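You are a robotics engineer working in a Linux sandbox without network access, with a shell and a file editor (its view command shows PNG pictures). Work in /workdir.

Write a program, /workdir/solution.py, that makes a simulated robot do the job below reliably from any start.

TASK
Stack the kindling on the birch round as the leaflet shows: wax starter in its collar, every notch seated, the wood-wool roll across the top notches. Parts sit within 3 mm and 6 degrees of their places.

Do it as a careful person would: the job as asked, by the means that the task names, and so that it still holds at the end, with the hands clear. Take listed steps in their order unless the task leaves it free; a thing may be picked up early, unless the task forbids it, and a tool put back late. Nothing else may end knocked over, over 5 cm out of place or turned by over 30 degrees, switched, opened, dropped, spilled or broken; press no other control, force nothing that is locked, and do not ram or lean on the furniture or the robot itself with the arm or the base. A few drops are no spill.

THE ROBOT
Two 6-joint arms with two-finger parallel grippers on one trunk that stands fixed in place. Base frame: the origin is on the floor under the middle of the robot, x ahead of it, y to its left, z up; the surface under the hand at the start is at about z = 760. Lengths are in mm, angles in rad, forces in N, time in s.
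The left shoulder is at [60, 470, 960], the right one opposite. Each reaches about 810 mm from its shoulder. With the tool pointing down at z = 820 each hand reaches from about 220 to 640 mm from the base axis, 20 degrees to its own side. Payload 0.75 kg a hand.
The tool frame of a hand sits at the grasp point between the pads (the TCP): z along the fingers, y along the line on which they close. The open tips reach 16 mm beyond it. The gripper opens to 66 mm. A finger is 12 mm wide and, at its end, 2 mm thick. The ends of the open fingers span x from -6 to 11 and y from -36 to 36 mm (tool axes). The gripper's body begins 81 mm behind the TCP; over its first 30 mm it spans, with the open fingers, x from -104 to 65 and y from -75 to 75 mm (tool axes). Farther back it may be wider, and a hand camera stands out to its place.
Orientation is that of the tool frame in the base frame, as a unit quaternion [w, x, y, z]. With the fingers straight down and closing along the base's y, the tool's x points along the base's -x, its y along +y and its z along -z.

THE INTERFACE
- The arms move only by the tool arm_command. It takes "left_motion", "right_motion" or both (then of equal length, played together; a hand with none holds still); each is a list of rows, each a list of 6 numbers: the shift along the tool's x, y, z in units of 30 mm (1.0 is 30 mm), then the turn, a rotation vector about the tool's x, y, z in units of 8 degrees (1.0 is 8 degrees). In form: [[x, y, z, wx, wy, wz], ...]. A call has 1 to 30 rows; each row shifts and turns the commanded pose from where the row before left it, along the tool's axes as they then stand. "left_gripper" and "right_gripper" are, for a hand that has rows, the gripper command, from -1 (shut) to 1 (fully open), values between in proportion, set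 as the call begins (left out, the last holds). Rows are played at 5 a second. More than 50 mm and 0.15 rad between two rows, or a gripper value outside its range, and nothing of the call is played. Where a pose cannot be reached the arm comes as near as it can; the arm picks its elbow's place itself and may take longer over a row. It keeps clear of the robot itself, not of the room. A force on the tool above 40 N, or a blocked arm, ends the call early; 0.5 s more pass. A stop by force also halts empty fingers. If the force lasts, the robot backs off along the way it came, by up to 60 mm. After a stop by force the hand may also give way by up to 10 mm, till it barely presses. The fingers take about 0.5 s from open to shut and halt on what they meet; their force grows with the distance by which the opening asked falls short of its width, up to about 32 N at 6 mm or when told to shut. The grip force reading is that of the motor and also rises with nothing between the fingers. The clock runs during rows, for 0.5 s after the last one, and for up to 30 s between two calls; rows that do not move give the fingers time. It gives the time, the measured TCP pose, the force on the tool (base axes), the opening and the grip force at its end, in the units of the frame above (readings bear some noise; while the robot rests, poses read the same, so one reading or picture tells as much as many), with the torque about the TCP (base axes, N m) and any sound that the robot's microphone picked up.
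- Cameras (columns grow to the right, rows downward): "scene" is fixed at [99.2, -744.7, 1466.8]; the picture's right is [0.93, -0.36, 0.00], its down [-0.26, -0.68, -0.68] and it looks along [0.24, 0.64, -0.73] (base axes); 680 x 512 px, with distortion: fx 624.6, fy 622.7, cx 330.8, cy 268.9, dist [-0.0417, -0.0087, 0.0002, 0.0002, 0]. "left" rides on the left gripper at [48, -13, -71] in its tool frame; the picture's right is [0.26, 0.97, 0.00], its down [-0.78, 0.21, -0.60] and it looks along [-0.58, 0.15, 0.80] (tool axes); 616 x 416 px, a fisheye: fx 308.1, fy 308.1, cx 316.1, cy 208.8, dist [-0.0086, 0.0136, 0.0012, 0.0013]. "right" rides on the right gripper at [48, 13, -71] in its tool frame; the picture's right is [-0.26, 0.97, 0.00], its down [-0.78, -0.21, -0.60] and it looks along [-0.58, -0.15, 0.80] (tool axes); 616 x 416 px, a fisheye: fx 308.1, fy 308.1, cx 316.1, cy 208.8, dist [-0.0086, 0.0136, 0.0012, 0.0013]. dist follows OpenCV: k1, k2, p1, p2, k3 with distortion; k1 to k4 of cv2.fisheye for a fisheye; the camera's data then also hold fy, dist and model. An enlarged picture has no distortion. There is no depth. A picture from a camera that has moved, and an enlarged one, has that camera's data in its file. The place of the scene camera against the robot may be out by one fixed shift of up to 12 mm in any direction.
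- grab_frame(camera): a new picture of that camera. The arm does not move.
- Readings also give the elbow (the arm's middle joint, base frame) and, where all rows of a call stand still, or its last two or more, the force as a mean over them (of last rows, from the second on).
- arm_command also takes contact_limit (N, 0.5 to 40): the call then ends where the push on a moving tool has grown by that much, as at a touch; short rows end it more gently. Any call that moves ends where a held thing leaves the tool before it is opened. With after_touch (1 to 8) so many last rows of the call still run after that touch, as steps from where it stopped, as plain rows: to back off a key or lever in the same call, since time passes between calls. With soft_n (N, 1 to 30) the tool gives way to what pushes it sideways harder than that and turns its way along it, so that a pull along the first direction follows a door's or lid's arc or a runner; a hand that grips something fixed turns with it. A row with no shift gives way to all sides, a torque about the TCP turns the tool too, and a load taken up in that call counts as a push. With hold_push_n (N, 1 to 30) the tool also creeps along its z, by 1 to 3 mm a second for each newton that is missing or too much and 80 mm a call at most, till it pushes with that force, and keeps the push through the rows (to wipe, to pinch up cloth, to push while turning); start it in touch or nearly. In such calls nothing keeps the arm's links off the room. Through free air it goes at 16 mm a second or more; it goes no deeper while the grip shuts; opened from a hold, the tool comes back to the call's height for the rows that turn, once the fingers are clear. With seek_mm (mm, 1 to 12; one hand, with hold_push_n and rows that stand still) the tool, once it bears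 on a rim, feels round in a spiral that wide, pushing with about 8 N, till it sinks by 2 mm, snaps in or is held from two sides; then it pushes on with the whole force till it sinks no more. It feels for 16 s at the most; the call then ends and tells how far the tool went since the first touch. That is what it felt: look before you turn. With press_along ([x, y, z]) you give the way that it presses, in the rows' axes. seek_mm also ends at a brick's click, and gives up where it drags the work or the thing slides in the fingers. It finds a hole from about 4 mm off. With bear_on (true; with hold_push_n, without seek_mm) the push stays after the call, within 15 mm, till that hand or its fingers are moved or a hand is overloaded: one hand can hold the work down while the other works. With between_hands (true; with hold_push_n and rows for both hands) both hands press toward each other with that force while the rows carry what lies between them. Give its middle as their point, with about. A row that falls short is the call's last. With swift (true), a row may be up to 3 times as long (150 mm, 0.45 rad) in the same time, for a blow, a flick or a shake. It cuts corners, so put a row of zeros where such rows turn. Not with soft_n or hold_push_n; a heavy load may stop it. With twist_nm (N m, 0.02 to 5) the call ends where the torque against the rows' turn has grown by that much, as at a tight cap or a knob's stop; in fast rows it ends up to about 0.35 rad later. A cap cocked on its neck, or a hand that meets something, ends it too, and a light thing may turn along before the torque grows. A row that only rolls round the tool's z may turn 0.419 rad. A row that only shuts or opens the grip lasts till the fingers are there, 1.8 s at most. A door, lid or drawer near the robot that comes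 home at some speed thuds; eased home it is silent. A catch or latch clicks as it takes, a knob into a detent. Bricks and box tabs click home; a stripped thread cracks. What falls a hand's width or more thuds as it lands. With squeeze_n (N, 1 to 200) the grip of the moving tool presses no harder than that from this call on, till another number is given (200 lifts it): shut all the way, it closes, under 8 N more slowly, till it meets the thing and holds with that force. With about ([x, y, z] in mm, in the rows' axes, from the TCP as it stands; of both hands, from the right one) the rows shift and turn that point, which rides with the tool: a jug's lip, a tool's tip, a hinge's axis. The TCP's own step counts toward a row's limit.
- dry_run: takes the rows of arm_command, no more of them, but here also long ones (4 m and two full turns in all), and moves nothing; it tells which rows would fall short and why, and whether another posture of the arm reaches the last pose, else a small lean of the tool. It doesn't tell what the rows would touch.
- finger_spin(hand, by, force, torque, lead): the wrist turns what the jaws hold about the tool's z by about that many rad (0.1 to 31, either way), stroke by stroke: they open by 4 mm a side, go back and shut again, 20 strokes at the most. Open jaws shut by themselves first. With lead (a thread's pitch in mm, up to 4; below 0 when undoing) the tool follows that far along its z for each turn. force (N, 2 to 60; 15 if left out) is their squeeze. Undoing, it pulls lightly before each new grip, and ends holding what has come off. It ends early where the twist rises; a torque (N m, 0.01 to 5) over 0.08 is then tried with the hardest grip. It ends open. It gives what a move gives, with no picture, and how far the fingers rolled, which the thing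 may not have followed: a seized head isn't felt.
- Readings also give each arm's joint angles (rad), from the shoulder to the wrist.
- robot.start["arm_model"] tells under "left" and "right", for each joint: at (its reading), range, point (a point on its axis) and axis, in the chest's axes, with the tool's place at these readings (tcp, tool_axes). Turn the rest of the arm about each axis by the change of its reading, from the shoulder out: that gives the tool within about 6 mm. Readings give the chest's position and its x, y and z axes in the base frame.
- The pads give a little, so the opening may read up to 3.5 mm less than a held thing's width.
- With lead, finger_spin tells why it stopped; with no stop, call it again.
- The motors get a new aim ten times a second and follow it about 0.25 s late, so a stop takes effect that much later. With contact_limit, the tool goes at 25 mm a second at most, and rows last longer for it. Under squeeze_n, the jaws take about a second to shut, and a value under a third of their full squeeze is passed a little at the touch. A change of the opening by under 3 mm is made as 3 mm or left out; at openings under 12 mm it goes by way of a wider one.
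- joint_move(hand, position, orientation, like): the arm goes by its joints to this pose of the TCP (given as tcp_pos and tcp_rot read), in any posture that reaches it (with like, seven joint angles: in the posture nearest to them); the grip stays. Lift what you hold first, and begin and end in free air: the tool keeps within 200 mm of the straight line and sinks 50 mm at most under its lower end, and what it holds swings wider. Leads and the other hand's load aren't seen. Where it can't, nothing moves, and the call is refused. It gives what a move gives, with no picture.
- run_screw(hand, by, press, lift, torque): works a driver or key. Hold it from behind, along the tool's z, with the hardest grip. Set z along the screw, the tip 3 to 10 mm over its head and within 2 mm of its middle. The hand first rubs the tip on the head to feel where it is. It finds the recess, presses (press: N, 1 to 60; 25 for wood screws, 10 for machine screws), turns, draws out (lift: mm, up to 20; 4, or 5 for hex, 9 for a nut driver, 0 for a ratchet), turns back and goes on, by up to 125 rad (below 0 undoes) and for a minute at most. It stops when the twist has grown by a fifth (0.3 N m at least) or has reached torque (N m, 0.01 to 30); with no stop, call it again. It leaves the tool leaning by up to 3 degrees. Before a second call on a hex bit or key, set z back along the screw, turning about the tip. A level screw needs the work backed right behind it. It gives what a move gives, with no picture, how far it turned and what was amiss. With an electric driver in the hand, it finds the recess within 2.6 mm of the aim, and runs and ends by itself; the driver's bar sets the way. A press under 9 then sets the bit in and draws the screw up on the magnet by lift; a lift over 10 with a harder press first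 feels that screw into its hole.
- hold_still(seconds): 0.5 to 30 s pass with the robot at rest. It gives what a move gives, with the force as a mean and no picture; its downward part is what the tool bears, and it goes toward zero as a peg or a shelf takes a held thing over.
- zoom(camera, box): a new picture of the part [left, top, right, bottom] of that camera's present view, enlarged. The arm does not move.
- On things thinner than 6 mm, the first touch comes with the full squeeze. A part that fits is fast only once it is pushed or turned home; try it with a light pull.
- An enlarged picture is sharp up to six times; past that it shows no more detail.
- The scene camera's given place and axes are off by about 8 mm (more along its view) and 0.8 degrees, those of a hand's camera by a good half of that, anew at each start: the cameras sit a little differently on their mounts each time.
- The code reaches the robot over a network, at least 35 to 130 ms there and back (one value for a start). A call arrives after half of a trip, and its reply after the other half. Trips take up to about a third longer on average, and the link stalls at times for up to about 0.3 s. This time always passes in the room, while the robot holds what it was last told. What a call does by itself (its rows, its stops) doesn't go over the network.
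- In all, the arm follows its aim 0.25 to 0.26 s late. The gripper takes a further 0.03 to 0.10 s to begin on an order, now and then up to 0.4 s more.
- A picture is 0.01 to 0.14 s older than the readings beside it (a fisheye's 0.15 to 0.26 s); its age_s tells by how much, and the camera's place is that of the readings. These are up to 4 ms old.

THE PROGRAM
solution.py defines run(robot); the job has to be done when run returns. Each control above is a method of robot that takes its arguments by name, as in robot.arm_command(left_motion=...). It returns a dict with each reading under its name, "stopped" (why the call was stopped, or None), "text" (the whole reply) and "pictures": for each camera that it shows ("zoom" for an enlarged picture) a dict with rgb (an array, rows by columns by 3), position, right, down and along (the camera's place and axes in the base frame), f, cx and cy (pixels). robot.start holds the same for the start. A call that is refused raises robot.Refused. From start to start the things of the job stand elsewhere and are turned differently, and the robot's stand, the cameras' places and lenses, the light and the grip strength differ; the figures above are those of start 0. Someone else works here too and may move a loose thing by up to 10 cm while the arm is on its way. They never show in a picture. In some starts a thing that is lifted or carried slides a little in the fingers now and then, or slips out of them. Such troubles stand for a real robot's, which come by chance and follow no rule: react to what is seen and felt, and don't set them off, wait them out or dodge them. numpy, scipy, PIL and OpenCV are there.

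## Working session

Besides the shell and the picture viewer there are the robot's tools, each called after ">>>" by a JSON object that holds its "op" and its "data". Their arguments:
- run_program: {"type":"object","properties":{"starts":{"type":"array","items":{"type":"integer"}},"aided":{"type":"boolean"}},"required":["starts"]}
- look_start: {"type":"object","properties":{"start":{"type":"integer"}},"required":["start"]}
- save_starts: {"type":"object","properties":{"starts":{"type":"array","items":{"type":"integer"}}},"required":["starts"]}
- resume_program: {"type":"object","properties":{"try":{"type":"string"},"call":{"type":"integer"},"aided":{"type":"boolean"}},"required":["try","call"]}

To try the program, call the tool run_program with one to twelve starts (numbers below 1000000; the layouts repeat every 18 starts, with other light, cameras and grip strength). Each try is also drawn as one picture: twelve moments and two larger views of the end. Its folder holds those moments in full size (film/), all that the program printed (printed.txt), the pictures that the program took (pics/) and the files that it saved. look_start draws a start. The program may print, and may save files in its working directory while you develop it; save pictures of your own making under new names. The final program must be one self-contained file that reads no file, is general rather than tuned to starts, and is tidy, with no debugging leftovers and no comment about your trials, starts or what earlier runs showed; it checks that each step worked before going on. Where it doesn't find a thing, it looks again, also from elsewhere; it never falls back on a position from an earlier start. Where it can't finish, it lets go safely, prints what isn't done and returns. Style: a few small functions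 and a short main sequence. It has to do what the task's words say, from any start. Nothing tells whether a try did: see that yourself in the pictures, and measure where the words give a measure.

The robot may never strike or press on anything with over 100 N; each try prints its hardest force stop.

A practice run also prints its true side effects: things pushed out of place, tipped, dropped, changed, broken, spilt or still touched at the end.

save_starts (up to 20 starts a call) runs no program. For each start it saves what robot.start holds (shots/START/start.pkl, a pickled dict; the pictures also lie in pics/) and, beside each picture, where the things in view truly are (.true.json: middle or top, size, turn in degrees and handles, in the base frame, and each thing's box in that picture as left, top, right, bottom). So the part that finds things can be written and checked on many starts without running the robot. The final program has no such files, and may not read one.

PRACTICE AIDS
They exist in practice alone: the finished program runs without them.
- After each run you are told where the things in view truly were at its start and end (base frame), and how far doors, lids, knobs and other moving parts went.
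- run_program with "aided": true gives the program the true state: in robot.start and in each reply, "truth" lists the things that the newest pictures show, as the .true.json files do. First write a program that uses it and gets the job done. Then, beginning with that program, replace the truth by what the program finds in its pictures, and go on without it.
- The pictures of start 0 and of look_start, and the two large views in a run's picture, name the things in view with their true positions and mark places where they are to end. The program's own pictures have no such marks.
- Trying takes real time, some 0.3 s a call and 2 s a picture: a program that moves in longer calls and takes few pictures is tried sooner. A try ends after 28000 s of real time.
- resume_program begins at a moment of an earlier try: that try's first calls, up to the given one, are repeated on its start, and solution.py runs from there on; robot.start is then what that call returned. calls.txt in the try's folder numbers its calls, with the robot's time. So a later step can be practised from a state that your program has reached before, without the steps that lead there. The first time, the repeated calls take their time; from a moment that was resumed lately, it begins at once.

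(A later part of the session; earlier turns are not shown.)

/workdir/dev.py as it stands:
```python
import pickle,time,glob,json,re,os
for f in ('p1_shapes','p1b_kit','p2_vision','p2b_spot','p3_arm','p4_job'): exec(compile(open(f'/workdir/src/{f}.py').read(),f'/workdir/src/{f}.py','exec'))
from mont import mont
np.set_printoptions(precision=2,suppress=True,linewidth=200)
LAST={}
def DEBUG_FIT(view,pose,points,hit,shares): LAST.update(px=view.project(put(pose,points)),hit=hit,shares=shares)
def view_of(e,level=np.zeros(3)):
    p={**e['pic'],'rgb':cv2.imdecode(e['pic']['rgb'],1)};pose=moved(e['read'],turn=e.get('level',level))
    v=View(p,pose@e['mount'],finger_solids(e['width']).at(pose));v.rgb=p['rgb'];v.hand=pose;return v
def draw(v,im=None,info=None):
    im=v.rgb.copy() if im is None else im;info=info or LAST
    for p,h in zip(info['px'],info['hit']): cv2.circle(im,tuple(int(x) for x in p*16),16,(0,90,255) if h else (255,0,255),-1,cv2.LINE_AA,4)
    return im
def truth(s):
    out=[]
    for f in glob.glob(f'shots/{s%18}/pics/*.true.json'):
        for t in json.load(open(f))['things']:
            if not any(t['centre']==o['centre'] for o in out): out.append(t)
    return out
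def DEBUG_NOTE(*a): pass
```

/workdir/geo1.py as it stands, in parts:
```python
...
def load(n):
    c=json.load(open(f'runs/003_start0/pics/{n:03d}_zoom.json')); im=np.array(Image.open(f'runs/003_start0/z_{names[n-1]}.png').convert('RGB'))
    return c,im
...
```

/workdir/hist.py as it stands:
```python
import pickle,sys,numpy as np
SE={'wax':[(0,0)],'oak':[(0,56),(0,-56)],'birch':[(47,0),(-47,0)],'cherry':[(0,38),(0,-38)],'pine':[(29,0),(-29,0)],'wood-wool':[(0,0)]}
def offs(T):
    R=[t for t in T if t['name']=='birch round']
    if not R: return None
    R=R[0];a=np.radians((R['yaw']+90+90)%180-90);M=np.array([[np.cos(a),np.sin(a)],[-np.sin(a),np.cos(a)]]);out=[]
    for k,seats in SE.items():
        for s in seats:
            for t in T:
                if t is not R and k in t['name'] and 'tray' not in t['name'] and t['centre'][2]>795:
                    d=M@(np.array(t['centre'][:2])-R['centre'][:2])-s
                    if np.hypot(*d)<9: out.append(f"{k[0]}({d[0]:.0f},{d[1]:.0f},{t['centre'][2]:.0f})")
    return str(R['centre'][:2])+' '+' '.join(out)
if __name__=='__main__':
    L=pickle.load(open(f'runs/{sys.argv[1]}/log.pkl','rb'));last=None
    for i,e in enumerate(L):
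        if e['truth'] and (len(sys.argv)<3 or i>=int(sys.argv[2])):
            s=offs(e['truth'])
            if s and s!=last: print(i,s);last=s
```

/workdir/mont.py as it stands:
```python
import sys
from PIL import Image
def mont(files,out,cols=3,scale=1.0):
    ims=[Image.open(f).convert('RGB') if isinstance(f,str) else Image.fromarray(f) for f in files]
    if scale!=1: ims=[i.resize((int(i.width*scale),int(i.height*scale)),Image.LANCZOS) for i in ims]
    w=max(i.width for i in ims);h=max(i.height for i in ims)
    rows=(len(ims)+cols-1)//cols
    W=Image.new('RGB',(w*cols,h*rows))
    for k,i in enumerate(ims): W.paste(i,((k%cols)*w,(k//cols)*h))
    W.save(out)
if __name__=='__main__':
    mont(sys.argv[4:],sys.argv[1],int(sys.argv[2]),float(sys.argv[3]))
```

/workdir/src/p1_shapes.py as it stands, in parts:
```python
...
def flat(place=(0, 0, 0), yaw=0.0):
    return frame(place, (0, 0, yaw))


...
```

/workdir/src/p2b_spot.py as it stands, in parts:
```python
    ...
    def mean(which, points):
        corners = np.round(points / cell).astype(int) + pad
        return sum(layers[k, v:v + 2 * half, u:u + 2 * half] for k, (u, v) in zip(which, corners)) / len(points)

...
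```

```bash
cd /workdir && python hist.py 014_start10 | cut -c1-150 | awk '{k=$2$3; if(k!=last||NR%6==0)print; last=k}'; grep -E "landed|MISHAP|after grip" runs/014_start10/notes.txt | cut -c1-110; grep -h MISHAP runs/014_start1[45]/notes.txt | cut -c1-120; grep -c landed runs/014_*/notes.txt
```

```text
0 [411.0, -66.0] 
12 [409.0, -70.0] w(3,5,814)
13 [409.0, -70.0] w(-1,-1,802)
14 [405.0, -76.0] w(-1,3,815)
21 [405.0, -76.0] w(0,0,802) o(-1,-1,811)
38 [405.0, -76.0] w(0,0,802) o(-1,0,811) o(-1,-1,811) b(-1,-0,825)
61 [405.0, -76.0] w(0,0,802) o(-1,0,811) o(-1,-1,811) b(0,-0,825) b(-1,-1,825) c(-4,-1,849) c(-1,-0,839)
73 [405.0, -76.0] w(0,0,802) o(-1,-1,811) o(-1,-1,811) b(-2,-1,825) b(-2,-2,825) c(-2,-1,839) c(-3,-1,839) p(-2,-1,854)
85 [405.0, -76.0] w(0,0,802) o(-1,-1,811) o(-1,-1,811) b(-2,-1,825) b(-2,-2,825) c(-1,-1,839) c(-2,-1,839) p(-1,-1,853) p(-1,-2,853) w(-3,-3,874)
t52 c25 p8 after grip [0.2 -0.1 -2.1 -0.1 -0.3 -0.1]
t64 c34 p11 landed 0 [1.3 0.7 0.9 1.4 0.7 0.5] [0.4 0.2]
t72 c40 p13 landed 1 [2.0 0.8 -0.7 2.0 0.7 -1.3] [1.0 0.4]
t79 c46 p15 landed 2 [1.2 0.2 0.7 1.3 0.1 0.5] [1.0 0.5]
t96 c58 p18 after grip [-0.9 -0.2 0.2 0.1 0.2 0.2]
t108 c66 p21 landed 0 [-0.6 -0.8 0.5 -0.6 -0.8 0.0] [0.8 0.2]
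t127 c78 p24 after grip [1.9 0.7 -0.3 0.2 -0.1 -0.0]
t129 c79 p24 MISHAP the left arm stopped in row 3 (left hand): the held thing left the tool; the commanded pos
t143 c88 p26 after grip [0.9 -0.6 -0.4 0.1 0.0 0.1]
t173 c105 p29 after grip [-0.2 0.0 0.6 0.0 -0.1 0.4]
t187 c114 p32 landed 0 [-0.1 0.2 0.7 -0.1 0.7 0.5] [0.8 0.4]
t206 c126 p35 after grip [-0.7 0.4 0.2 -0.0 0.2 0.2]
t220 c135 p38 landed 0 [-0.5 -0.3 0.3 -0.8 -0.3 0.2] [0.6 0.3]
t241 c148 p41 after grip [-0.1 -0.6 -0.5 0.1 0.1 0.1]
t271 c165 p44 after grip [0.6 -1.0 -1.8 -0.1 -0.1 -0.3]
t280 c172 p47 landed 0 [-0.2 -0.9 0.1 -0.2 -0.9 0.2] [0.5 0.0]
t301 c185 p50 after grip [1.2 1.4 -0.8 0.1 0.1 0.1]
t331 c202 p53 after grip [1.7 -0.6 1.0 -0.2 0.2 0.2]
t341 c209 p56 landed 0 [-0.0 -0.2 -0.1 -0.0 0.1 0.2] [0.5 -0.0]
t357 c221 p59 after grip [-0.1 -0.1 0.1 -0.1 -0.0 -0.1]
t373 c231 p62 landed 0 [-0.5 -1.2 0.5 -0.5 -1.4 0.3] [0.4 -0.4]
t380 c237 p64 landed 1 [-0.7 -0.2 -0.6 -0.7 0.6 0.1] [0.2 -0.3]
t402 c250 p67 after grip [0.6 0.3 -0.1 -0.1 0.2 -0.4]
t433 c267 p70 after grip [-0.0 -0.1 0.5 -0.0 -0.1 -0.1]
t446 c276 p73 landed 0 [-0.1 0.1 0.6 0.2 0.1 -1.1] [0.2 -0.3]
t464 c288 p76 after grip [1.4 -0.5 0.0 0.1 -0.2 0.3]
t476 c296 p79 landed 0 [0.3 0.3 0.4 0.9 0.3 0.4] [0.4 -0.2]
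t495 c308 p82 after grip [0.6 -2.8 -0.5 -0.2 -0.1 -0.1]
t504 c315 p85 landed 0 [-1.1 -0.7 0.2 -1.1 -0.6 -0.1] [0.0 -0.4]
t307 c191 p52 MISHAP the cherry stick is no longer where it was
t443 c269 p72 MISHAP the left arm stopped in row 3 (left hand): the held thing left the tool; the commanded pose is now 
runs/014_start0/notes.txt:11
runs/014_start10/notes.txt:13
runs/014_start11/notes.txt:11
runs/014_start14/notes.txt:12
runs/014_start15/notes.txt:12
runs/014_start7/notes.txt:10
```

```bash
cd /workdir && cat > push.py <<'EOF'
from dev import *
import sys
for run in sys.argv[1:]:
    L=pickle.load(open(f'runs/{run}/log.pkl','rb'));N=open(f'runs/{run}/notes.txt').read().split('\n')
    P=[int(n.split()[2][1:]) for n in N if ' check ' in n];tot=np.zeros((3,2));out=[]
    def st(e): return {(t['name'],i):np.array(t['centre']) for i,t in enumerate(e['truth']) if 'stick' in t['name'] and 805<t['centre'][2]<856 and t['centre'][0]>250}
    def mv(a,b):
        A,B=list(st(a).values()),list(st(b).values());d=[min((q-p for q in B),key=norm) for p in A] if B else [];d=[x[:2] for x in d if norm(x)<4 and abs(x[2])<1]
        return np.mean(d,0) if d else np.zeros(2)
    for p in P:
        e=L[p];h=np.arctan2(e['read'][1,3]-(470 if e['side']=='left' else -470),e['read'][0,3]-60);R=flat(yaw=-h)[:2,:2]
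        m=np.array([mv(L[p-3],L[p-2]),mv(L[p-2],L[p-1]),mv(L[p-1],L[p])]);tot+=m
        out.append(R@(e['read'][:2,3]-L[p-1]['read'][:2,3]))
    print(run,e['side'],'stack moved: hover',tot[0].round(1),'contact',tot[1].round(1),'release',tot[2].round(1),'retreat rad/tan',np.mean(out,0).round(1),np.abs(out).max(0).round(1))
EOF
python push.py 014_start{0,10,11,14,15,7} 013_start{2,4,5,6}; python bias.py 014_start{0,10,11,14,15}
```

```text
014_start0 right stack moved: hover [0. 0.] contact [-0.5 -1.3] release [ 0.  -0.2] retreat rad/tan [-7.1 -0.4] [8.  1.2]
014_start10 right stack moved: hover [-1.  -0.8] contact [0.3 0.2] release [0.2 0. ] retreat rad/tan [-6.1 -0.8] [7.7 1.5]
014_start11 right stack moved: hover [0. 0.] contact [ 0.2 -0.2] release [0.5 0.2] retreat rad/tan [-4.6 -0.3] [5.9 0.8]
014_start14 right stack moved: hover [-1.5 -0.5] contact [0.9 0.2] release [0.1 0.4] retreat rad/tan [-6.5 -0. ] [8.4 0.4]
014_start15 right stack moved: hover [-2.  -2.2] contact [0.7 0.5] release [ 0. -1.] retreat rad/tan [-5.6 -0.1] [7.4 0.6]
014_start7 left stack moved: hover [0. 0.] contact [ 0.7 -0.2] release [-0.3  0.7] retreat rad/tan [-6.8  1.1] [7.5 2.3]
013_start2 left stack moved: hover [0. 0.] contact [ 0.4 -0.4] release [0.1 0.1] retreat rad/tan [-5.8  0.2] [7.3 0.9]
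013_start4 left stack moved: hover [0. 0.] contact [ 0.5 -0.8] release [0.1 1. ] retreat rad/tan [-6.1  1.5] [7.5 1.9]
013_start5 left stack moved: hover [0. 0.] contact [ 0.1 -0.2] release [0.5 0. ] retreat rad/tan [-6.1  0.2] [7.3 0.9]
013_start6 left stack moved: hover [0. 0.] contact [ 0.2 -0.4] release [ 0.5 -0.1] retreat rad/tan [-6.5  1.2] [7.8 2.1]
5 runs; columns: contact meas, contact true, check meas, check true, final true (x, y*side)
wax st [ 0.  -0.  -0.6 -0.   0.2  0.  -0.2  0.   0.  -0.2] sd [0.9 0.7 0.9 0.7]
oak st [ 0.   0.1 -0.   0.3  0.   0.2 -0.   0.5  0.   0.7] sd [0.5 0.5 0.6 0.4]
oak st [ 0.2 -0.3 -0.2 -0.1  0.3 -0.1 -0.2  0.1 -0.2  0.5] sd [0.4 0.1 0.4 0.6]
birch  [ 0.2  0.1  0.5  0.3  0.5  0.1  0.5  0.3 -0.1  1. ] sd [0.6 0.4 1.  1. ]
birch  [ 0.2  0.5  0.1  1.2  0.2  0.5  0.1  1.  -0.3  1. ] sd [0.3 0.5 0.9 1.2]
cherry [ 0.1  0.1 -0.4  0.7 -0.  -0.1 -0.4  0.7 -0.4  0.7] sd [0.2 0.2 0.7 1. ]
cherry [-0.1  0.4 -0.6  1.4 -0.1  0.4 -0.6  1.4 -0.1  0.8] sd [0.3 0.4 0.7 1. ]
pine s [-0.   0.2 -1.1  1.3  0.2  0.1 -0.5  1.1 -0.3  1.1] sd [0.3 0.4 0.5 1.5]
pine s [-0.2  0.1 -0.4  1.1  0.   0.1 -0.4  1.1 -0.4  0.9] sd [0.5 0.3 0.4 1.6]
wood-w [-0.5  0.2 -1.1  0.9 -0.6 -0.2 -0.9  0.6 -0.9  0.6] sd [0.4 0.6 1.2 1.8]
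```

```bash
cd /workdir && cat build.sh && cat src/p1_shapes.py src/p1b_kit.py
```

```text
#!/bin/bash
cd /workdir/src
if [ "$1" = final ]; then cat p1_shapes.py p1b_kit.py p2_vision.py p2b_spot.py p3_arm.py p4_job.py | grep -v 'DEBUG_' > ../solution.py
else cat p1_shapes.py p1b_kit.py p2_vision.py p2b_spot.py p3_arm.py p4_job.py dbg.py $1 > ../solution.py; fi
cd .. && python -c "import solution" && wc -l solution.py
"""Stack the kindling on the birch round as the leaflet shows.

Things are found by fitting their edges in the hand cameras' pictures. The arm nearer the
round builds; what it cannot reach, the other arm lays ready on the robot's flat deck.
Lengths are in mm, angles in rad, and a pose is a 4 x 4 matrix.
"""
import itertools
from dataclasses import dataclass

import cv2
import numpy as np
from numpy.linalg import inv, norm
from scipy.spatial import ConvexHull, cKDTree
from scipy.spatial.transform import Rotation


# ---------------------------------------------------------------- poses

def frame(shift=(0, 0, 0), turn=(0, 0, 0)):
    pose = np.eye(4)
    pose[:3, :3], pose[:3, 3] = Rotation.from_rotvec(turn).as_matrix(), shift
    return pose


def flat(place=(0, 0, 0), yaw=0.0):
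    return frame(place, (0, 0, yaw))


def yaw_of(pose):
    return np.arctan2(pose[1, 0], pose[0, 0])


def twist(pose):
    return np.r_[pose[:3, 3], Rotation.from_matrix(pose[:3, :3]).as_rotvec()]


def gap(start, end):
    """The shift and turn, in base axes, that lead from one pose to another."""
    return np.r_[end[:3, 3] - start[:3, 3], twist(end @ inv(start))[3:]]


def moved(pose, shift=(0, 0, 0), turn=(0, 0, 0)):
    """The pose shifted along the base axes and turned about its own origin."""
    result = frame(turn=turn) @ pose
    result[:3, 3] = pose[:3, 3] + shift
    return result


def put(pose, points):
    return points @ pose[:3, :3].T + pose[:3, 3]


def unit(vectors):
    return vectors / np.maximum(norm(vectors, axis=-1, keepdims=True), 1e-9)


def spread(shift, degrees, pivot=np.eye(4)):
    """Covariance of a pose that may be off by so much along and about the pivot's axes."""
    deviation = np.r_[np.broadcast_to(shift, 3), np.radians(np.broadcast_to(degrees, 3))]
    carry = np.kron(np.eye(2), pivot[:3, :3])
    carry[:3, 3:] = np.cross(pivot[:3, 3], pivot[:3, :3].T).T
    return carry @ np.diag(deviation ** 2) @ carry.T


# ---------------------------------------------------------------- shapes

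RIDGE, CREASE, SMOOTH = range(3)


class Shape:
    """Edge samples (point, tangent, two face normals) and the convex solids that hide them."""

    def __init__(self, edges=np.zeros((0, 4, 3)), sorts=np.zeros(0, int), solids=()):
        self.edges, self.sorts, self.solids = edges, sorts, list(solids)

    def __add__(self, other):
        return Shape(np.r_[self.edges, other.edges], np.r_[self.sorts, other.sorts],
                     self.solids + other.solids)

    def at(self, pose):
        edges, back = self.edges @ pose[:3, :3].T, inv(pose)
        edges[:, 0] += pose[:3, 3]
        return Shape(edges, self.sorts, [planes @ back for planes in self.solids])


def line(start, end, normals, sort=RIDGE):
    run = np.subtract(end, start)
    count = int(norm(run)) + 1
    edges = np.array([[start, unit(run), *normals]] * count, float)
    edges[:, 0] += np.outer((np.arange(count) + 0.5) / count, run)
    return Shape(edges, np.full(count, sort))


def solid(corners):
    return Shape(solids=[np.unique(ConvexHull(list(corners)).equations.round(4), axis=0)])


def prism(profile, half, smooth=False, taper=1):
    """The edges of a clockwise (x, z) profile, drawn out to both sides along y."""
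    corners, side = np.array([(x, 0, z) for x, z in profile], float), np.array([0, 1.0, 0])
    following = np.roll(corners, -1, 0)
    normals, shape = unit(np.cross(following - corners, side)), Shape()
    for a, b, normal, before in zip(corners, following, normals, np.roll(normals, 1, 0)):
        sort = SMOOTH if smooth else RIDGE if np.cross(before, normal)[1] > 0 else CREASE
        shape += line(a - half * side, a + half * side, (before, normal), sort)
        for end in (side, -side):
            shape += line(taper * a + half * end, taper * b + half * end, (normal, end))
    return shape


def cylinder(radius, half, taper=1):
    """A cylinder along y, its end faces narrower by the taper."""
    angles = np.linspace(0, 2 * np.pi, 48, endpoint=False)
    profile = radius * np.c_[np.cos(angles), -np.sin(angles)]
    core = solid((x, y, z) for x, z in 0.97 * taper * profile[::3] for y in (0.3 - half, half - 0.3))
    return prism(profile, half, True, taper) + core


def ring(radius, height, facing, sort=RIDGE):
    angles = np.linspace(0, 2 * np.pi, int(6 * radius), endpoint=False)
    out = np.c_[np.cos(angles), np.sin(angles), 0 * angles]
    up = np.tile([0, 0, 1.0], (len(out), 1))
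    edges = np.stack([radius * out + height * up, np.cross(up, out), up, facing * out], 1)
    return Shape(edges, np.full(len(out), sort))


def stick(half, above, below, foot=11):
    """A stick along x, 20 wide and 22 high, with chamfered notches at the given places."""
    notch = [(-12.3, 11), (-10.8, 9.5), (-10.8, 7), (10.8, 7), (10.8, 9.5), (12.3, 11)]
    top, bottom = ([(-half, end)] + [(x + u, z) for x in places for u, z in notch] + [(half, end)]
                   for places, end in ((above, 11), (below, foot)))
    shape = prism(top + [(-x, -z) for x, z in bottom], 10)
    shape += solid(itertools.product((0.3 - half, half - 0.3), (-9.7, 9.7), (-6.1, 6.1)))
    for sign, face in ((1, top), (-1, bottom)):
        for (a, z), (b, _) in zip(face[::6], face[1::6]):
            shape += solid(itertools.product((a + 0.3, b - 0.3), (-9.7, 9.7), (0, sign * (z - 0.3))))
    return shape


def birch_round():
    """The round's top with its collar, and the two rails along y."""
    shape = ring(111, 0, 1) + ring(24.5, 5, 1) + ring(21, 5, -1)
    shape += ring(24.5, 0, 1, CREASE) + ring(21, 0, -1, CREASE)
    for x in (-65, 65):
        shape += stick(80, (-56, 56), (), foot=6.4).at(flat((x, 0, 6.4), np.pi / 2))
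    return shape


def finger_edges(width):
    """The fingers' outline as the hand camera sees it, in the tool frame."""
    corners = ((17.6, 21.9, -29), (8.4, 1.8, 16), (8.4, 0, 16), (-1.6, 0, 16), (-17.5, 4.5, -29))
    shape = Shape()
    for sign in (-1, 1):
        points = [(x, sign * (width / 2 + out), z) for x, out, z in corners]
            shape += line(a, b, ((0, 0, -1), (0, 0, 1)))
    return shape


def finger_solids(width):
    tip = [(x, out, 17) for x in (-2.3, 9.2) for out in (-0.5, 2.5)]
    root = [(x, out, -55) for x in (-28, 25) for out in (5, 36)]
    knuckle = list(itertools.product((-30, 26), (6, 45), (-42, -75)))
    return sum((solid((x, sign * (width / 2 + out), z) for x, out, z in corners)
                for sign in (-1, 1) for corners in (tip + root, knuckle)), Shape())


# ---------------------------------------------------------------- the kit

@dataclass(eq=False)
class Kind:
    name: str
    shape: Shape
    size: tuple
    colour: tuple           # log(red / green), log(green / blue), least brightness
    squeeze: float = 200
    pinch: float = 0        # how far above its middle the pads take it


ROUND = Kind('birch round', birch_round(), (222, 222, 0), (0.19, 0.40, 150))
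WAX = Kind('wax starter', cylinder(19.9, 11.6).at(frame(turn=(np.pi / 2, 0, 0))), (40, 40, 24), (0.5, 0.86, 150), 14, 8)
OAK = Kind('oak stick', stick(91, (-47, 47), (-65, 65)), (182, 20, 22), (0.38, 0.47, 110))
BIRCH = Kind('birch stick', stick(82, (-38, 38), (-56, 56)), (164, 20, 22), (0.09, 0.22, 170))
CHERRY = Kind('cherry stick', stick(73, (-29, 29), (-47, 47)), (146, 20, 22), (0.71, 0.35, 130))
PINE = Kind('pine stick', stick(64, (0,), (-38, 38)), (128, 20, 22), (0.19, 0.71, 170))
ROLL = Kind('wood-wool roll', cylinder(13.85, 45, 0.863).at(flat(yaw=np.pi / 2)), (90, 26, 26), (0.21, 0.53, 170), 10)

# The leaflet's steps, each with its seat in the frame of the round's top.
STEPS = [(WAX, flat((0, 0, 11.3))),
         *((OAK, flat((0, y, 20.4))) for y in (-56, 56)),
         *((BIRCH, flat((x, 0, 34.4), np.pi / 2)) for x in (47, -47)),
         *((CHERRY, flat((0, y, 48.4))) for y in (-38, 38)),
         *((PINE, flat((x, 0, 62.4), np.pi / 2)) for x in (29, -29)),
         (ROLL, flat((0, 0, 82.7)))]

TABLE_TOP, TRAY_FLOOR, ROUND_TOP = 760, 765, 790.6
DECK = flat((120, 0, 833), np.pi / 2)
```

```bash
cd /workdir && cat src/p2_vision.py src/p2b_spot.py
```

```text
# ---------------------------------------------------------------- seeing

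BINS = 12
PLANAR = [0, 1, 5]          # of a twist: x, y and yaw
GOOD = 0.5                  # share of a thing's edges that has to be borne out


def edge_distances(image):
    """For each of BINS edge directions, every pixel's distance to the nearest such edge."""
    tone = np.log(image + 20)
    gx, gy = cv2.Sobel(tone, -1, 1, 0) / 8, cv2.Sobel(tone, -1, 0, 1) / 8
    channel = np.argmax(gx * gx + gy * gy, 2)[..., None]
    gx, gy = (np.take_along_axis(g, channel, 2)[..., 0] for g in (gx, gy))
    edge = cv2.Canny((gx * 2e4).astype(np.int16), (gy * 2e4).astype(np.int16), 300, 600, L2gradient=True)
    way = np.arctan2(gy, gx) * BINS / np.pi
    near = [(edge > 0) & (abs((way - k + BINS / 2) % BINS - BINS / 2) < 1) for k in range(BINS)]
    return np.array([cv2.distanceTransform(np.uint8(~mask), cv2.DIST_L2, 3) for mask in near])


def bin_of(along):
    return np.round(np.arctan2(along[:, 0], -along[:, 1]) * BINS / np.pi).astype(int) % BINS


class View:
    """An undistorted picture, the camera's pose, and what is known to block the sight."""

    def __init__(self, picture, camera, hidden=Shape()):
        self.image = cv2.GaussianBlur(picture['rgb'].astype(np.float32), (0, 0), 0.7)
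        self.f, self.centre = picture['f'], np.array([picture['cx'], picture['cy']])
        self.size = np.array(self.image.shape[1::-1])
        self.camera, self.hidden = camera, hidden
        self.distances = edge_distances(self.image)

    def project(self, points):
        return self.f * points[..., :2] / np.maximum(points[..., 2:], 1) + self.centre

    def sample(self, pixels):
        grid = pixels.reshape(len(pixels), -1, 2).astype(np.float32)
        colours = cv2.remap(self.image, grid, None, cv2.INTER_LINEAR, borderMode=cv2.BORDER_REPLICATE)
        return colours.reshape(*pixels.shape[:-1], 3)


def blocked(points, solids):
    """Which points, given in the camera's frame, lie behind one of the solids."""
    behind = np.zeros(len(points), bool)
    for planes in solids:
        rate = points @ planes[:, :3].T
        reach = -planes[:, 3] / np.where(abs(rate) < 1e-9, 1e-9, rate)
        behind |= np.where(rate < 0, reach, 0).max(1) < np.where(rate < 0, 1, reach).min(1).clip(max=1)
    return behind


def facing(shape):
    """Which edge samples, given in the camera's frame, show, and which are part of the contour."""
    fronts = ((shape.edges[:, 2:] * shape.edges[:, :1]).sum(2) < 0).sum(1)
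    return np.choose(shape.sorts, [fronts > 0, fronts == 2, fronts == 1]), fronts == 1


def outline(view, shape, pose):
    """Evenly spread points on the visible edges, with their direction in the picture."""
    seen = shape.at(pose)
    points, (shows, contour) = seen.edges[:, 0], facing(seen)
    pixels = view.project(points)
    step = view.project(points + seen.edges[:, 1]) - pixels
    length = norm(step, axis=1)
    inside = (points[:, 2] > 20) & (pixels > 6).all(1) & (pixels < view.size - 7).all(1)
    keep = np.flatnonzero(shows & inside & (length > 0.25))
    keep = keep[np.diff(np.cumsum(length[keep]) // 5, prepend=-1) > 0]
    keep = keep[~blocked(points[keep], seen.solids + view.hidden.at(inv(view.camera)).solids)]
    pixels, along, contour = pixels[keep], unit(step[keep]), contour[keep]
    a, b = cKDTree(pixels).query_pairs(4, output_type='ndarray').T
    apart = abs(((pixels[b] - pixels[a]) * along[a, ::-1] * (-1, 1)).sum(1))
    merge = (abs((along[a] * along[b]).sum(1)) > 0.95) & (apart > 0.4) & (apart < 2.5)
    clear = contour | ~np.isin(np.arange(len(keep)), np.r_[a[merge], b[merge]])
    return shape.edges[keep[clear], 0], along[clear]


def sensitivity(view, points, along, pose):
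    """How far each edge point moves across its edge, in pixels, as the pose changes."""
    seen, across = put(pose, points), along[:, ::-1] * (-1, 1)
    pull = np.c_[across, -(across * seen[:, :2]).sum(1) / seen[:, 2]] * view.f / seen[:, 2:] @ pose[:3, :3]
    return np.c_[pull, np.cross(points, pull)]


def rough_fit(view, points, along, guess, cov):
    """Annealed random search for the pose near the guess whose edges lie closest to the picture's."""
    rng = np.random.default_rng(0)
    some = rng.permutation(len(points))[:220]
    points, along, root = points[some], along[some], np.linalg.cholesky(cov)

    def rating(trials, blur):
        steps = trials @ root.T
        turns = guess[:3, :3] @ Rotation.from_rotvec(steps[:, 3:]).as_matrix()
        seen = points @ turns.transpose(0, 2, 1) + put(guess, steps[:, :3])[:, None]
        u, v = np.clip(view.project(seen) + 0.5, 0, view.size - 1).astype(int).transpose(2, 0, 1)
        closeness = 1 / (1 + (view.distances[bin_of(along), v, u] / blur) ** 2)
        return closeness.mean(1) - 0.002 * (trials ** 2).sum(1)

    slopes = sensitivity(view, points, along, guess) @ root
    stiffness, axes = np.linalg.eigh(slopes.T @ slopes / len(slopes))
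    trials = 1.2 * rng.normal(size=(4800, 6))
    for blur, count in ((5, 120), (4, 100), (3, 60), (2.5, 40), (2, 25), (1.5, 12)):
        best = trials[np.argsort(-rating(trials, blur))[:count]]
        jitter = rng.normal(size=(1200, 6)) / np.sqrt(stiffness / (0.45 * blur) ** 2 + 4) @ axes.T
        trials = np.r_[best, best[np.arange(1200) % count] + jitter]
    return guess @ frame(*np.split(root @ trials[np.argmax(rating(trials, 1.5))], 2))


def edge_offsets(view, pixels, along, reach):
    """How far across each expected edge the picture's edge lies, and how strong it is."""
    steps, across = np.arange(-6, 6.1, 0.5), along[:, ::-1] * (-1, 1)
    grid = (pixels[:, None, None] + steps[:, None, None] * across[:, None, None]
            + np.linspace(-3, 3, 5)[:, None] * along[:, None, None])
    strip = view.sample(grid).mean(2)
    slope = norm(strip[:, 2:] - strip[:, :-2], axis=2)
    a, b, c = slope[:, :-2], slope[:, 1:-1], slope[:, 2:]
    offset = steps[2:-2] + 0.25 * (a - c) / np.minimum(a - 2 * b + c, -1e-6)
    strength = np.where((b >= a) & (b > c), b / (norm(strip[:, 2:-2], axis=2) + 30), 0)
    best = np.arange(len(b)), np.argmax(strength / (strength + 0.08) * np.exp(-0.5 * (offset / reach) ** 2), 1)
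    return offset[best].clip(-6, 6), strength[best]


def fit(view, shape, guess, cov):
    """The shape's pose near the guess, and the share of its edges that bear it out.

    The share is that of the worst-held degree of freedom, so that a stick does not pass
    on its long edges alone.
    """
    guess, prior = inv(view.camera) @ guess, inv(cov)
    pose = guess
    for stage in (None, (2.5, 2, 1.5), (1.2, 1, 1)):
        points, along = outline(view, shape, pose)
        if len(points) < 20:
            return view.camera @ guess, 0.0
        if stage is None:
            pose = rough_fit(view, points, along, guess, cov)
            continue
        for reach in stage:
            offset, strength = edge_offsets(view, view.project(put(pose, points)), along, reach)
            slopes, step = sensitivity(view, points, along, pose), np.zeros(6)
            for _ in range(3):
                weight = 0.5 / (1 + (0.02 / (strength + 1e-6)) ** 2) / (1 + (2 * (offset - slopes @ step) / reach) ** 2)
                step = np.linalg.solve(slopes.T * weight @ slopes + prior,
                                       slopes.T @ (weight * offset) - prior @ twist(inv(guess) @ pose))
            pose = pose @ frame(step[:3], step[3:])
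    hit = (strength > 0.012) & (abs(offset - slopes @ step) < 0.7 + 0.15 * view.f / put(pose, points)[:, 2])
    slopes, prior = slopes[:, PLANAR], prior[np.ix_(PLANAR, PLANAR)]
    shares = np.linalg.eigvals(np.linalg.solve(slopes.T @ slopes + prior, slopes.T * hit @ slopes + prior))
    DEBUG_FIT(view, pose, points, hit, shares)
    return view.camera @ pose, min(hit.mean(), 1.5 * shares.real.min())


def likeness(colours, kind):
    tone, (*tint, bright) = np.log(colours + 8), kind.colour
    miss = norm(tone[..., :2] - tone[..., 1:] - tint, axis=-1) / (0.11 + 0.13 * norm(tint))
    return (np.exp(-0.5 * miss ** 2) * np.minimum(colours.max(-1) / bright, 1) ** 3).astype(np.float32)


def colour_points(kind):
    """Points within the part's outline as seen from above, and points just around it."""
    if kind in (ROUND, WAX):
        return ring(12, 0, 1).edges[::6, 0, :2] * kind.size[0] / 32, ring(12, 0, 1).edges[::4, 0, :2] * kind.size[0] / 16
    x, y = kind.size[0] / 2, kind.size[1] / 2
    inside = itertools.product(np.linspace(5 - x, x - 5, 12), (-y / 2, y / 2))
    around = [*itertools.product(np.linspace(-x, x, 4), (-y - 14, y + 14)),
              *itertools.product((-x - 16, -x - 9, x + 9, x + 16), (-y / 2, y / 2))]
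    return np.array(list(inside)), np.array(around)


def candidates(view, kind, height):
    """Likely poses of a thing whose middle is at this height, from its outline and colour in a top view."""
    cell, half, pad = 2.0, 130, 90
    top = height + kind.size[2] / 2 * (kind is not ROLL)
    ahead = view.camera[:3, 3] + view.camera[:3, 2] * (60, 60, 0)
    span = cell * np.arange(-half, half)
    ground = np.stack(np.meshgrid(ahead[0] + span, ahead[1] + span, [top]), -1).reshape(-1, 3)
    seen = put(inv(view.camera), ground)
    pixels = view.project(seen)
    shows = (pixels > 1).all(1) & (pixels < view.size - 2).all(1)
    shows &= ~blocked(seen, view.hidden.at(inv(view.camera)).solids)
    image = view.sample(pixels.reshape(2 * half, 2 * half, 2))
    layers = np.r_[1 / (1 + (edge_distances(image) / 1.5) ** 2), [likeness(image, kind)]]
    layers = np.where(shows.reshape(image.shape[:2]), layers, np.float32(0.3))
    layers = np.pad(layers, ((0, 0), (pad, pad), (pad, pad)), constant_values=0.3)

    def mean(which, points):
        corners = np.round(points / cell).astype(int) + pad
        return sum(layers[k, v:v + 2 * half, u:u + 2 * half] for k, (u, v) in zip(which, corners)) / len(points)

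    edges = kind.shape.edges[facing(kind.shape.at(frame((0, 0, -5000))))[0]]
    edges = edges[abs(edges[:, 1, 2]) < 0.5]
    edges = edges[::len(edges) // 90 + 1]
    yaws = np.radians([0] if kind is WAX else np.arange(-90, 90, 3))
    scores = []
    for yaw in yaws:
        turn = flat(yaw=yaw)[:2, :2].T
        inside, around = (mean(itertools.repeat(BINS), points @ turn) for points in colour_points(kind))
        scores.append(mean(bin_of(edges[:, 1, :2] @ turn), edges[:, 0, :2] @ turn) + 0.6 * inside - 0.3 * around)
    score, which = np.max(scores, 0).ravel(), np.argmax(scores, 0).ravel()
    for _ in range(5):
        best = np.argmax(score)
        pose = flat((*ground[best, :2], height), yaws[which[best]])
        yield score[best], pose
        score[(abs(put(inv(pose), ground)[:, :2]) < np.divide(kind.size[:2], 4) + 8).all(1)] = 0
```

```bash
cd /workdir && cat src/p3_arm.py src/dbg.py
```

```text
# ---------------------------------------------------------------- the arms

DOWN = frame(turn=(0, np.pi, 0))
PAD = np.array([3, 0, 10])                                 # where the pads hold best, in the tool frame
WIDE, NARROW = [50, 0, 566, 416], [100, 0, 516, 416]       # zoom boxes
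WRIST, STRETCH = 200, 594                                  # wrist to TCP; shoulder to wrist at most
RUN_UP = np.array([16, -45, -30, 16, 16, 16]) / 1000       # per joint, more than its friction holds


class Mishap(Exception):
    """A step did not work out."""


def rows_along(poses):
    """Rows for arm_command that lead straight from pose to pose, never turning by way of the back."""
    path = [poses[0]]
    for pair in zip(poses, poses[1:]):
        a, b = (np.r_[p[:3, 3], Rotation.from_matrix((p @ DOWN)[:3, :3]).as_euler('ZYX')] for p in pair)
        count = int(max(norm(b[:3] - a[:3]) / 32, norm(b[3:] - a[3:]) / 0.13)) + 1
        for between in np.linspace(a, b, count + 1)[1:]:
            path.append(frame(between[:3], Rotation.from_euler('ZYX', between[3:]).as_rotvec()) @ DOWN)
    units = np.repeat([30, np.radians(8)], 3)
    return [(twist(inv(a) @ b) / units).tolist() for a, b in zip(path, path[1:])]


class Arm:
    """One arm with its camera.

    Friction leaves each joint short of its command, so every exact move ends with the same
    short run-up; `lag` leads from the commanded pose to where such a move comes to rest.
    """

    def __init__(self, robot, side):
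        self.robot, self.side, self.model = robot, side, robot.start['arm_model'][side]
        self.chest = np.array(robot.start['chest position'])
        self.shoulder = self.chest + self.model['point'][1]
        self.level, self.tilt_doubt = np.zeros(3), 3.0      # how the hand truly leans against its readings
        self.mount = None
        self.load, self.held = None, None                   # the kind of part in the fingers, and its pose there
        self.note(robot.start)
        self.order, self.lag = self.reading, np.zeros(6)

    def note(self, reply):
        turn = Rotation.from_quat(np.roll(reply[self.side + '_tcp_rot'], -1)).as_rotvec()
        self.reading = frame(reply[self.side + '_tcp_pos'], turn)
        self.joints, self.width = reply[self.side + '_joint angles'], reply[self.side + '_grip_width']

    @property
    def pose(self):
        return moved(self.reading, turn=self.level)

    @property
    def aim(self):
        return moved(self.order, *np.split(self.lag, 2))

    def jacobian(self):
        link, columns = frame(self.chest), []
        for angle, at, point, axis in zip(self.joints, *(np.array(self.model[key]) for key in ('at', 'point', 'axis'))):
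            if axis.any():
                way = link[:3, :3] @ axis
                columns.append(np.r_[np.cross(way, self.reading[:3, 3] - put(link, point)), way])
                link = link @ frame(point, axis * (angle - at)) @ frame(-point)
        return np.array(columns).T

    def heading(self, pose):
        return np.arctan2(pose[1, 3] - self.shoulder[1], pose[0, 3] - self.shoulder[0])

    def overreach(self, pose):
        """How far the pose lies beyond the arm's reach, on the level."""
        x, y, z = put(pose, np.array([0, 0, -WRIST])) - self.shoulder
        return np.hypot(x, y) - np.sqrt(STRETCH ** 2 - z ** 2)

    def within_reach(self, pose):
        return moved(pose, -max(self.overreach(pose), 0) * unit((pose[:3, 3] - self.shoulder) * (1, 1, 0)))

    def command(self, aims, **options):
        orders = [moved(aim, *np.split(-self.lag, 2)) for aim in aims]
        rows = rows_along([self.order, *orders])
        for first in range(0, len(rows), 30):
            reply = self.robot.arm_command(**{self.side + '_motion': rows[first:first + 30]}, **options)
            self.note(reply)
            DEBUG_MOVE(self, reply, options)
            if reply['stopped']:
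                self.order, self.lag = self.reading, np.zeros(6)
                raise Mishap(f"the {self.side} arm {reply['stopped']}")
        self.order = orders[-1]

    def grip(self, width, squeeze=200):
        self.command([self.aim] * 2, squeeze_n=squeeze, **{self.side + '_gripper': min(width / 33 - 1, 1.0)})

    def nudge(self, rise):
        """Straight up or down."""
        self.command([moved(self.aim, (0, 0, rise * share)) for share in (0.5, 0.8, 1)])

    def steer(self, goal):
        """A short move in free air."""
        aim, run_up = moved(goal, turn=-self.level), self.jacobian() @ RUN_UP
        trust = 0.6 if norm(gap(self.aim, aim)[:3]) < 5 else 1
        self.command([moved(aim, *np.split(share * run_up, 2)) for share in (1, 1, 0.55, 0.25, 0.08, 0)])
        self.lag = self.lag + trust * gap(aim, self.reading)

    def travel(self, goal, height):
        """Up, across at no less than the given height, and down to the goal."""
        goal = self.within_reach(moved(goal, turn=-self.level))
        start, end = (self.within_reach(moved(p, (0, 0, max(height - p[2, 3], 0)))) for p in (self.aim, goal))
        self.command([start, start, end, goal, goal])

    def look(self, box):
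        picture = self.robot.zoom(camera=self.side, box=box)['pictures']['zoom']
        if self.mount is None:
            self.mount = self.find_mount(picture)
        DEBUG_LOOK(self, picture)
        view = View(picture, self.pose @ self.mount, finger_solids(self.width).at(self.pose))
        if self.load:
            self.held = self.find_load(view)
            view.hidden += self.load.shape.at(self.pose @ self.held)
        return view

    def find_load(self, view):
        """Where the part now sits in the fingers."""
        for slide, pivot in ((2.5, 2), (9, 9)):
            cov = spread((slide, 0.8, 0.7 * slide), (1.5, pivot, 1), inv(self.held))
            pose, share = fit(view, self.load.shape, self.pose @ self.held, cov)
            DEBUG_NOTE('held', share, gap(self.held, inv(self.pose) @ pose))
            if share > 0.65:
                return inv(self.pose) @ pose
        raise Mishap(f'the {self.load.name} is not to be seen in the fingers')

    def find_mount(self, picture):
        """Where the camera truly sits on the hand, from the fingers in its picture."""
        axes = Rotation.from_matrix(np.array([picture[key] for key in ('right', 'down', 'along')]).T)
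        told = inv(self.reading) @ frame(picture['position'], axes.as_rotvec())
        hand, share = fit(View(picture, told), finger_edges(self.width), np.eye(4), spread(4, 0.5, frame(told[:3, 3])))
        if share < 0.6:
            raise Mishap(f'the {self.side} camera does not make out its fingers')
        return inv(hand) @ told

    def level_by(self, pose):
        """Learn the hand's lean from a thing seen to stand upright, and give that thing's righted pose."""
        turn = np.cross(pose[:3, 2], (0, 0, 1))
        self.level, self.tilt_doubt = self.level + turn, 1.2
        pivot = self.reading[:3, 3]
        return frame(pivot, turn) @ frame(-pivot) @ pose


import pickle, time, traceback
np.set_printoptions(precision=2, suppress=True, linewidth=200)
LOG = []; NOTES = []; STATE = dict(t=0, calls=0, truth=None, t0=time.time(), Fmax=0)
def _fmt(a):
    if isinstance(a, np.ndarray) and a.shape == (4, 4):
        return f'[{a[0,3]:.0f} {a[1,3]:.0f} {a[2,3]:.0f} yaw {np.degrees(yaw_of(a)):.0f} tilt {np.degrees(np.arccos(min(1,a[2,2]))):.1f}]'
    if isinstance(a, np.ndarray) and a.shape == (6,) and STATE.get('twist', 1):
        return '[' + ' '.join('%.1f' % x for x in np.r_[a[:3], np.degrees(a[3:])]) + ']'
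    if isinstance(a, np.ndarray): return '[' + ' '.join('%.1f' % x for x in a.ravel()) + ']'
    return "%.2f" % a if isinstance(a, (float, np.floating)) else str(a)
def DEBUG_NOTE(*a):
    STATE['twist'] = a[0] not in ('misfit', 'landed')
    NOTES.append(f"t{STATE['t']:.0f} c{STATE['calls']} p{len(LOG)-1} " + ' '.join(map(_fmt, a)))
def DEBUG_FIT(view, pose, points, hit, shares):
    if LOG and view.camera[2, 3] > 500: LOG[-1]['fits'].append(dict(px=view.project(put(pose, points)).astype('f4'), hit=hit, pose=view.camera @ pose))
def DEBUG_MOVE(arm, r, options):
    STATE['t'] = r['time']; STATE['F'] = r[arm.side + '_wrist_force']
    if r['stopped'] or 'short' in r['text'].replace('shorts', ''): DEBUG_NOTE('MOVE', r['stopped'], [l[:200] for l in r['text'].split('\n') if 'short' in l], arm.reading)
    if 'sound' in r['text'] or 'thud' in r['text']: DEBUG_NOTE('SOUND', [l for l in r['text'].split('\n') if 'sound' in l or 'thud' in l])
def DEBUG_LOOK(arm, p):
    LOG.append(dict(side=arm.side, pic={**p, 'rgb': cv2.imencode('.png', p['rgb'])[1]}, read=arm.reading, level=arm.level, mount=arm.mount,
                    width=arm.width, fits=[], truth=STATE['truth'], t=STATE['t'], call=STATE['calls'], F=STATE.get('F')))
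class Spy:
    def __init__(self, robot): self.robot, self.start, self.Refused = robot, robot.start, robot.Refused
    def __getattr__(self, name):
        def call(**k):
            r = getattr(self.robot, name)(**k); STATE['calls'] += 1
            if r.get('truth'): STATE['truth'] = r['truth']
            return r
        return call
_run = run
def run(robot):
    try: _run(Spy(robot))
    except Exception: print(traceback.format_exc()[-900:])
    finally:
        open('notes.txt', 'w').write('\n'.join(NOTES) + '\n'); pickle.dump(LOG, open('log.pkl', 'wb'))
        print('real %.0f s' % (time.time() - STATE['t0']), 'steps', sum(' STEP' in n for n in NOTES), 'mishaps', sum('MISHAP' in n for n in NOTES))
```

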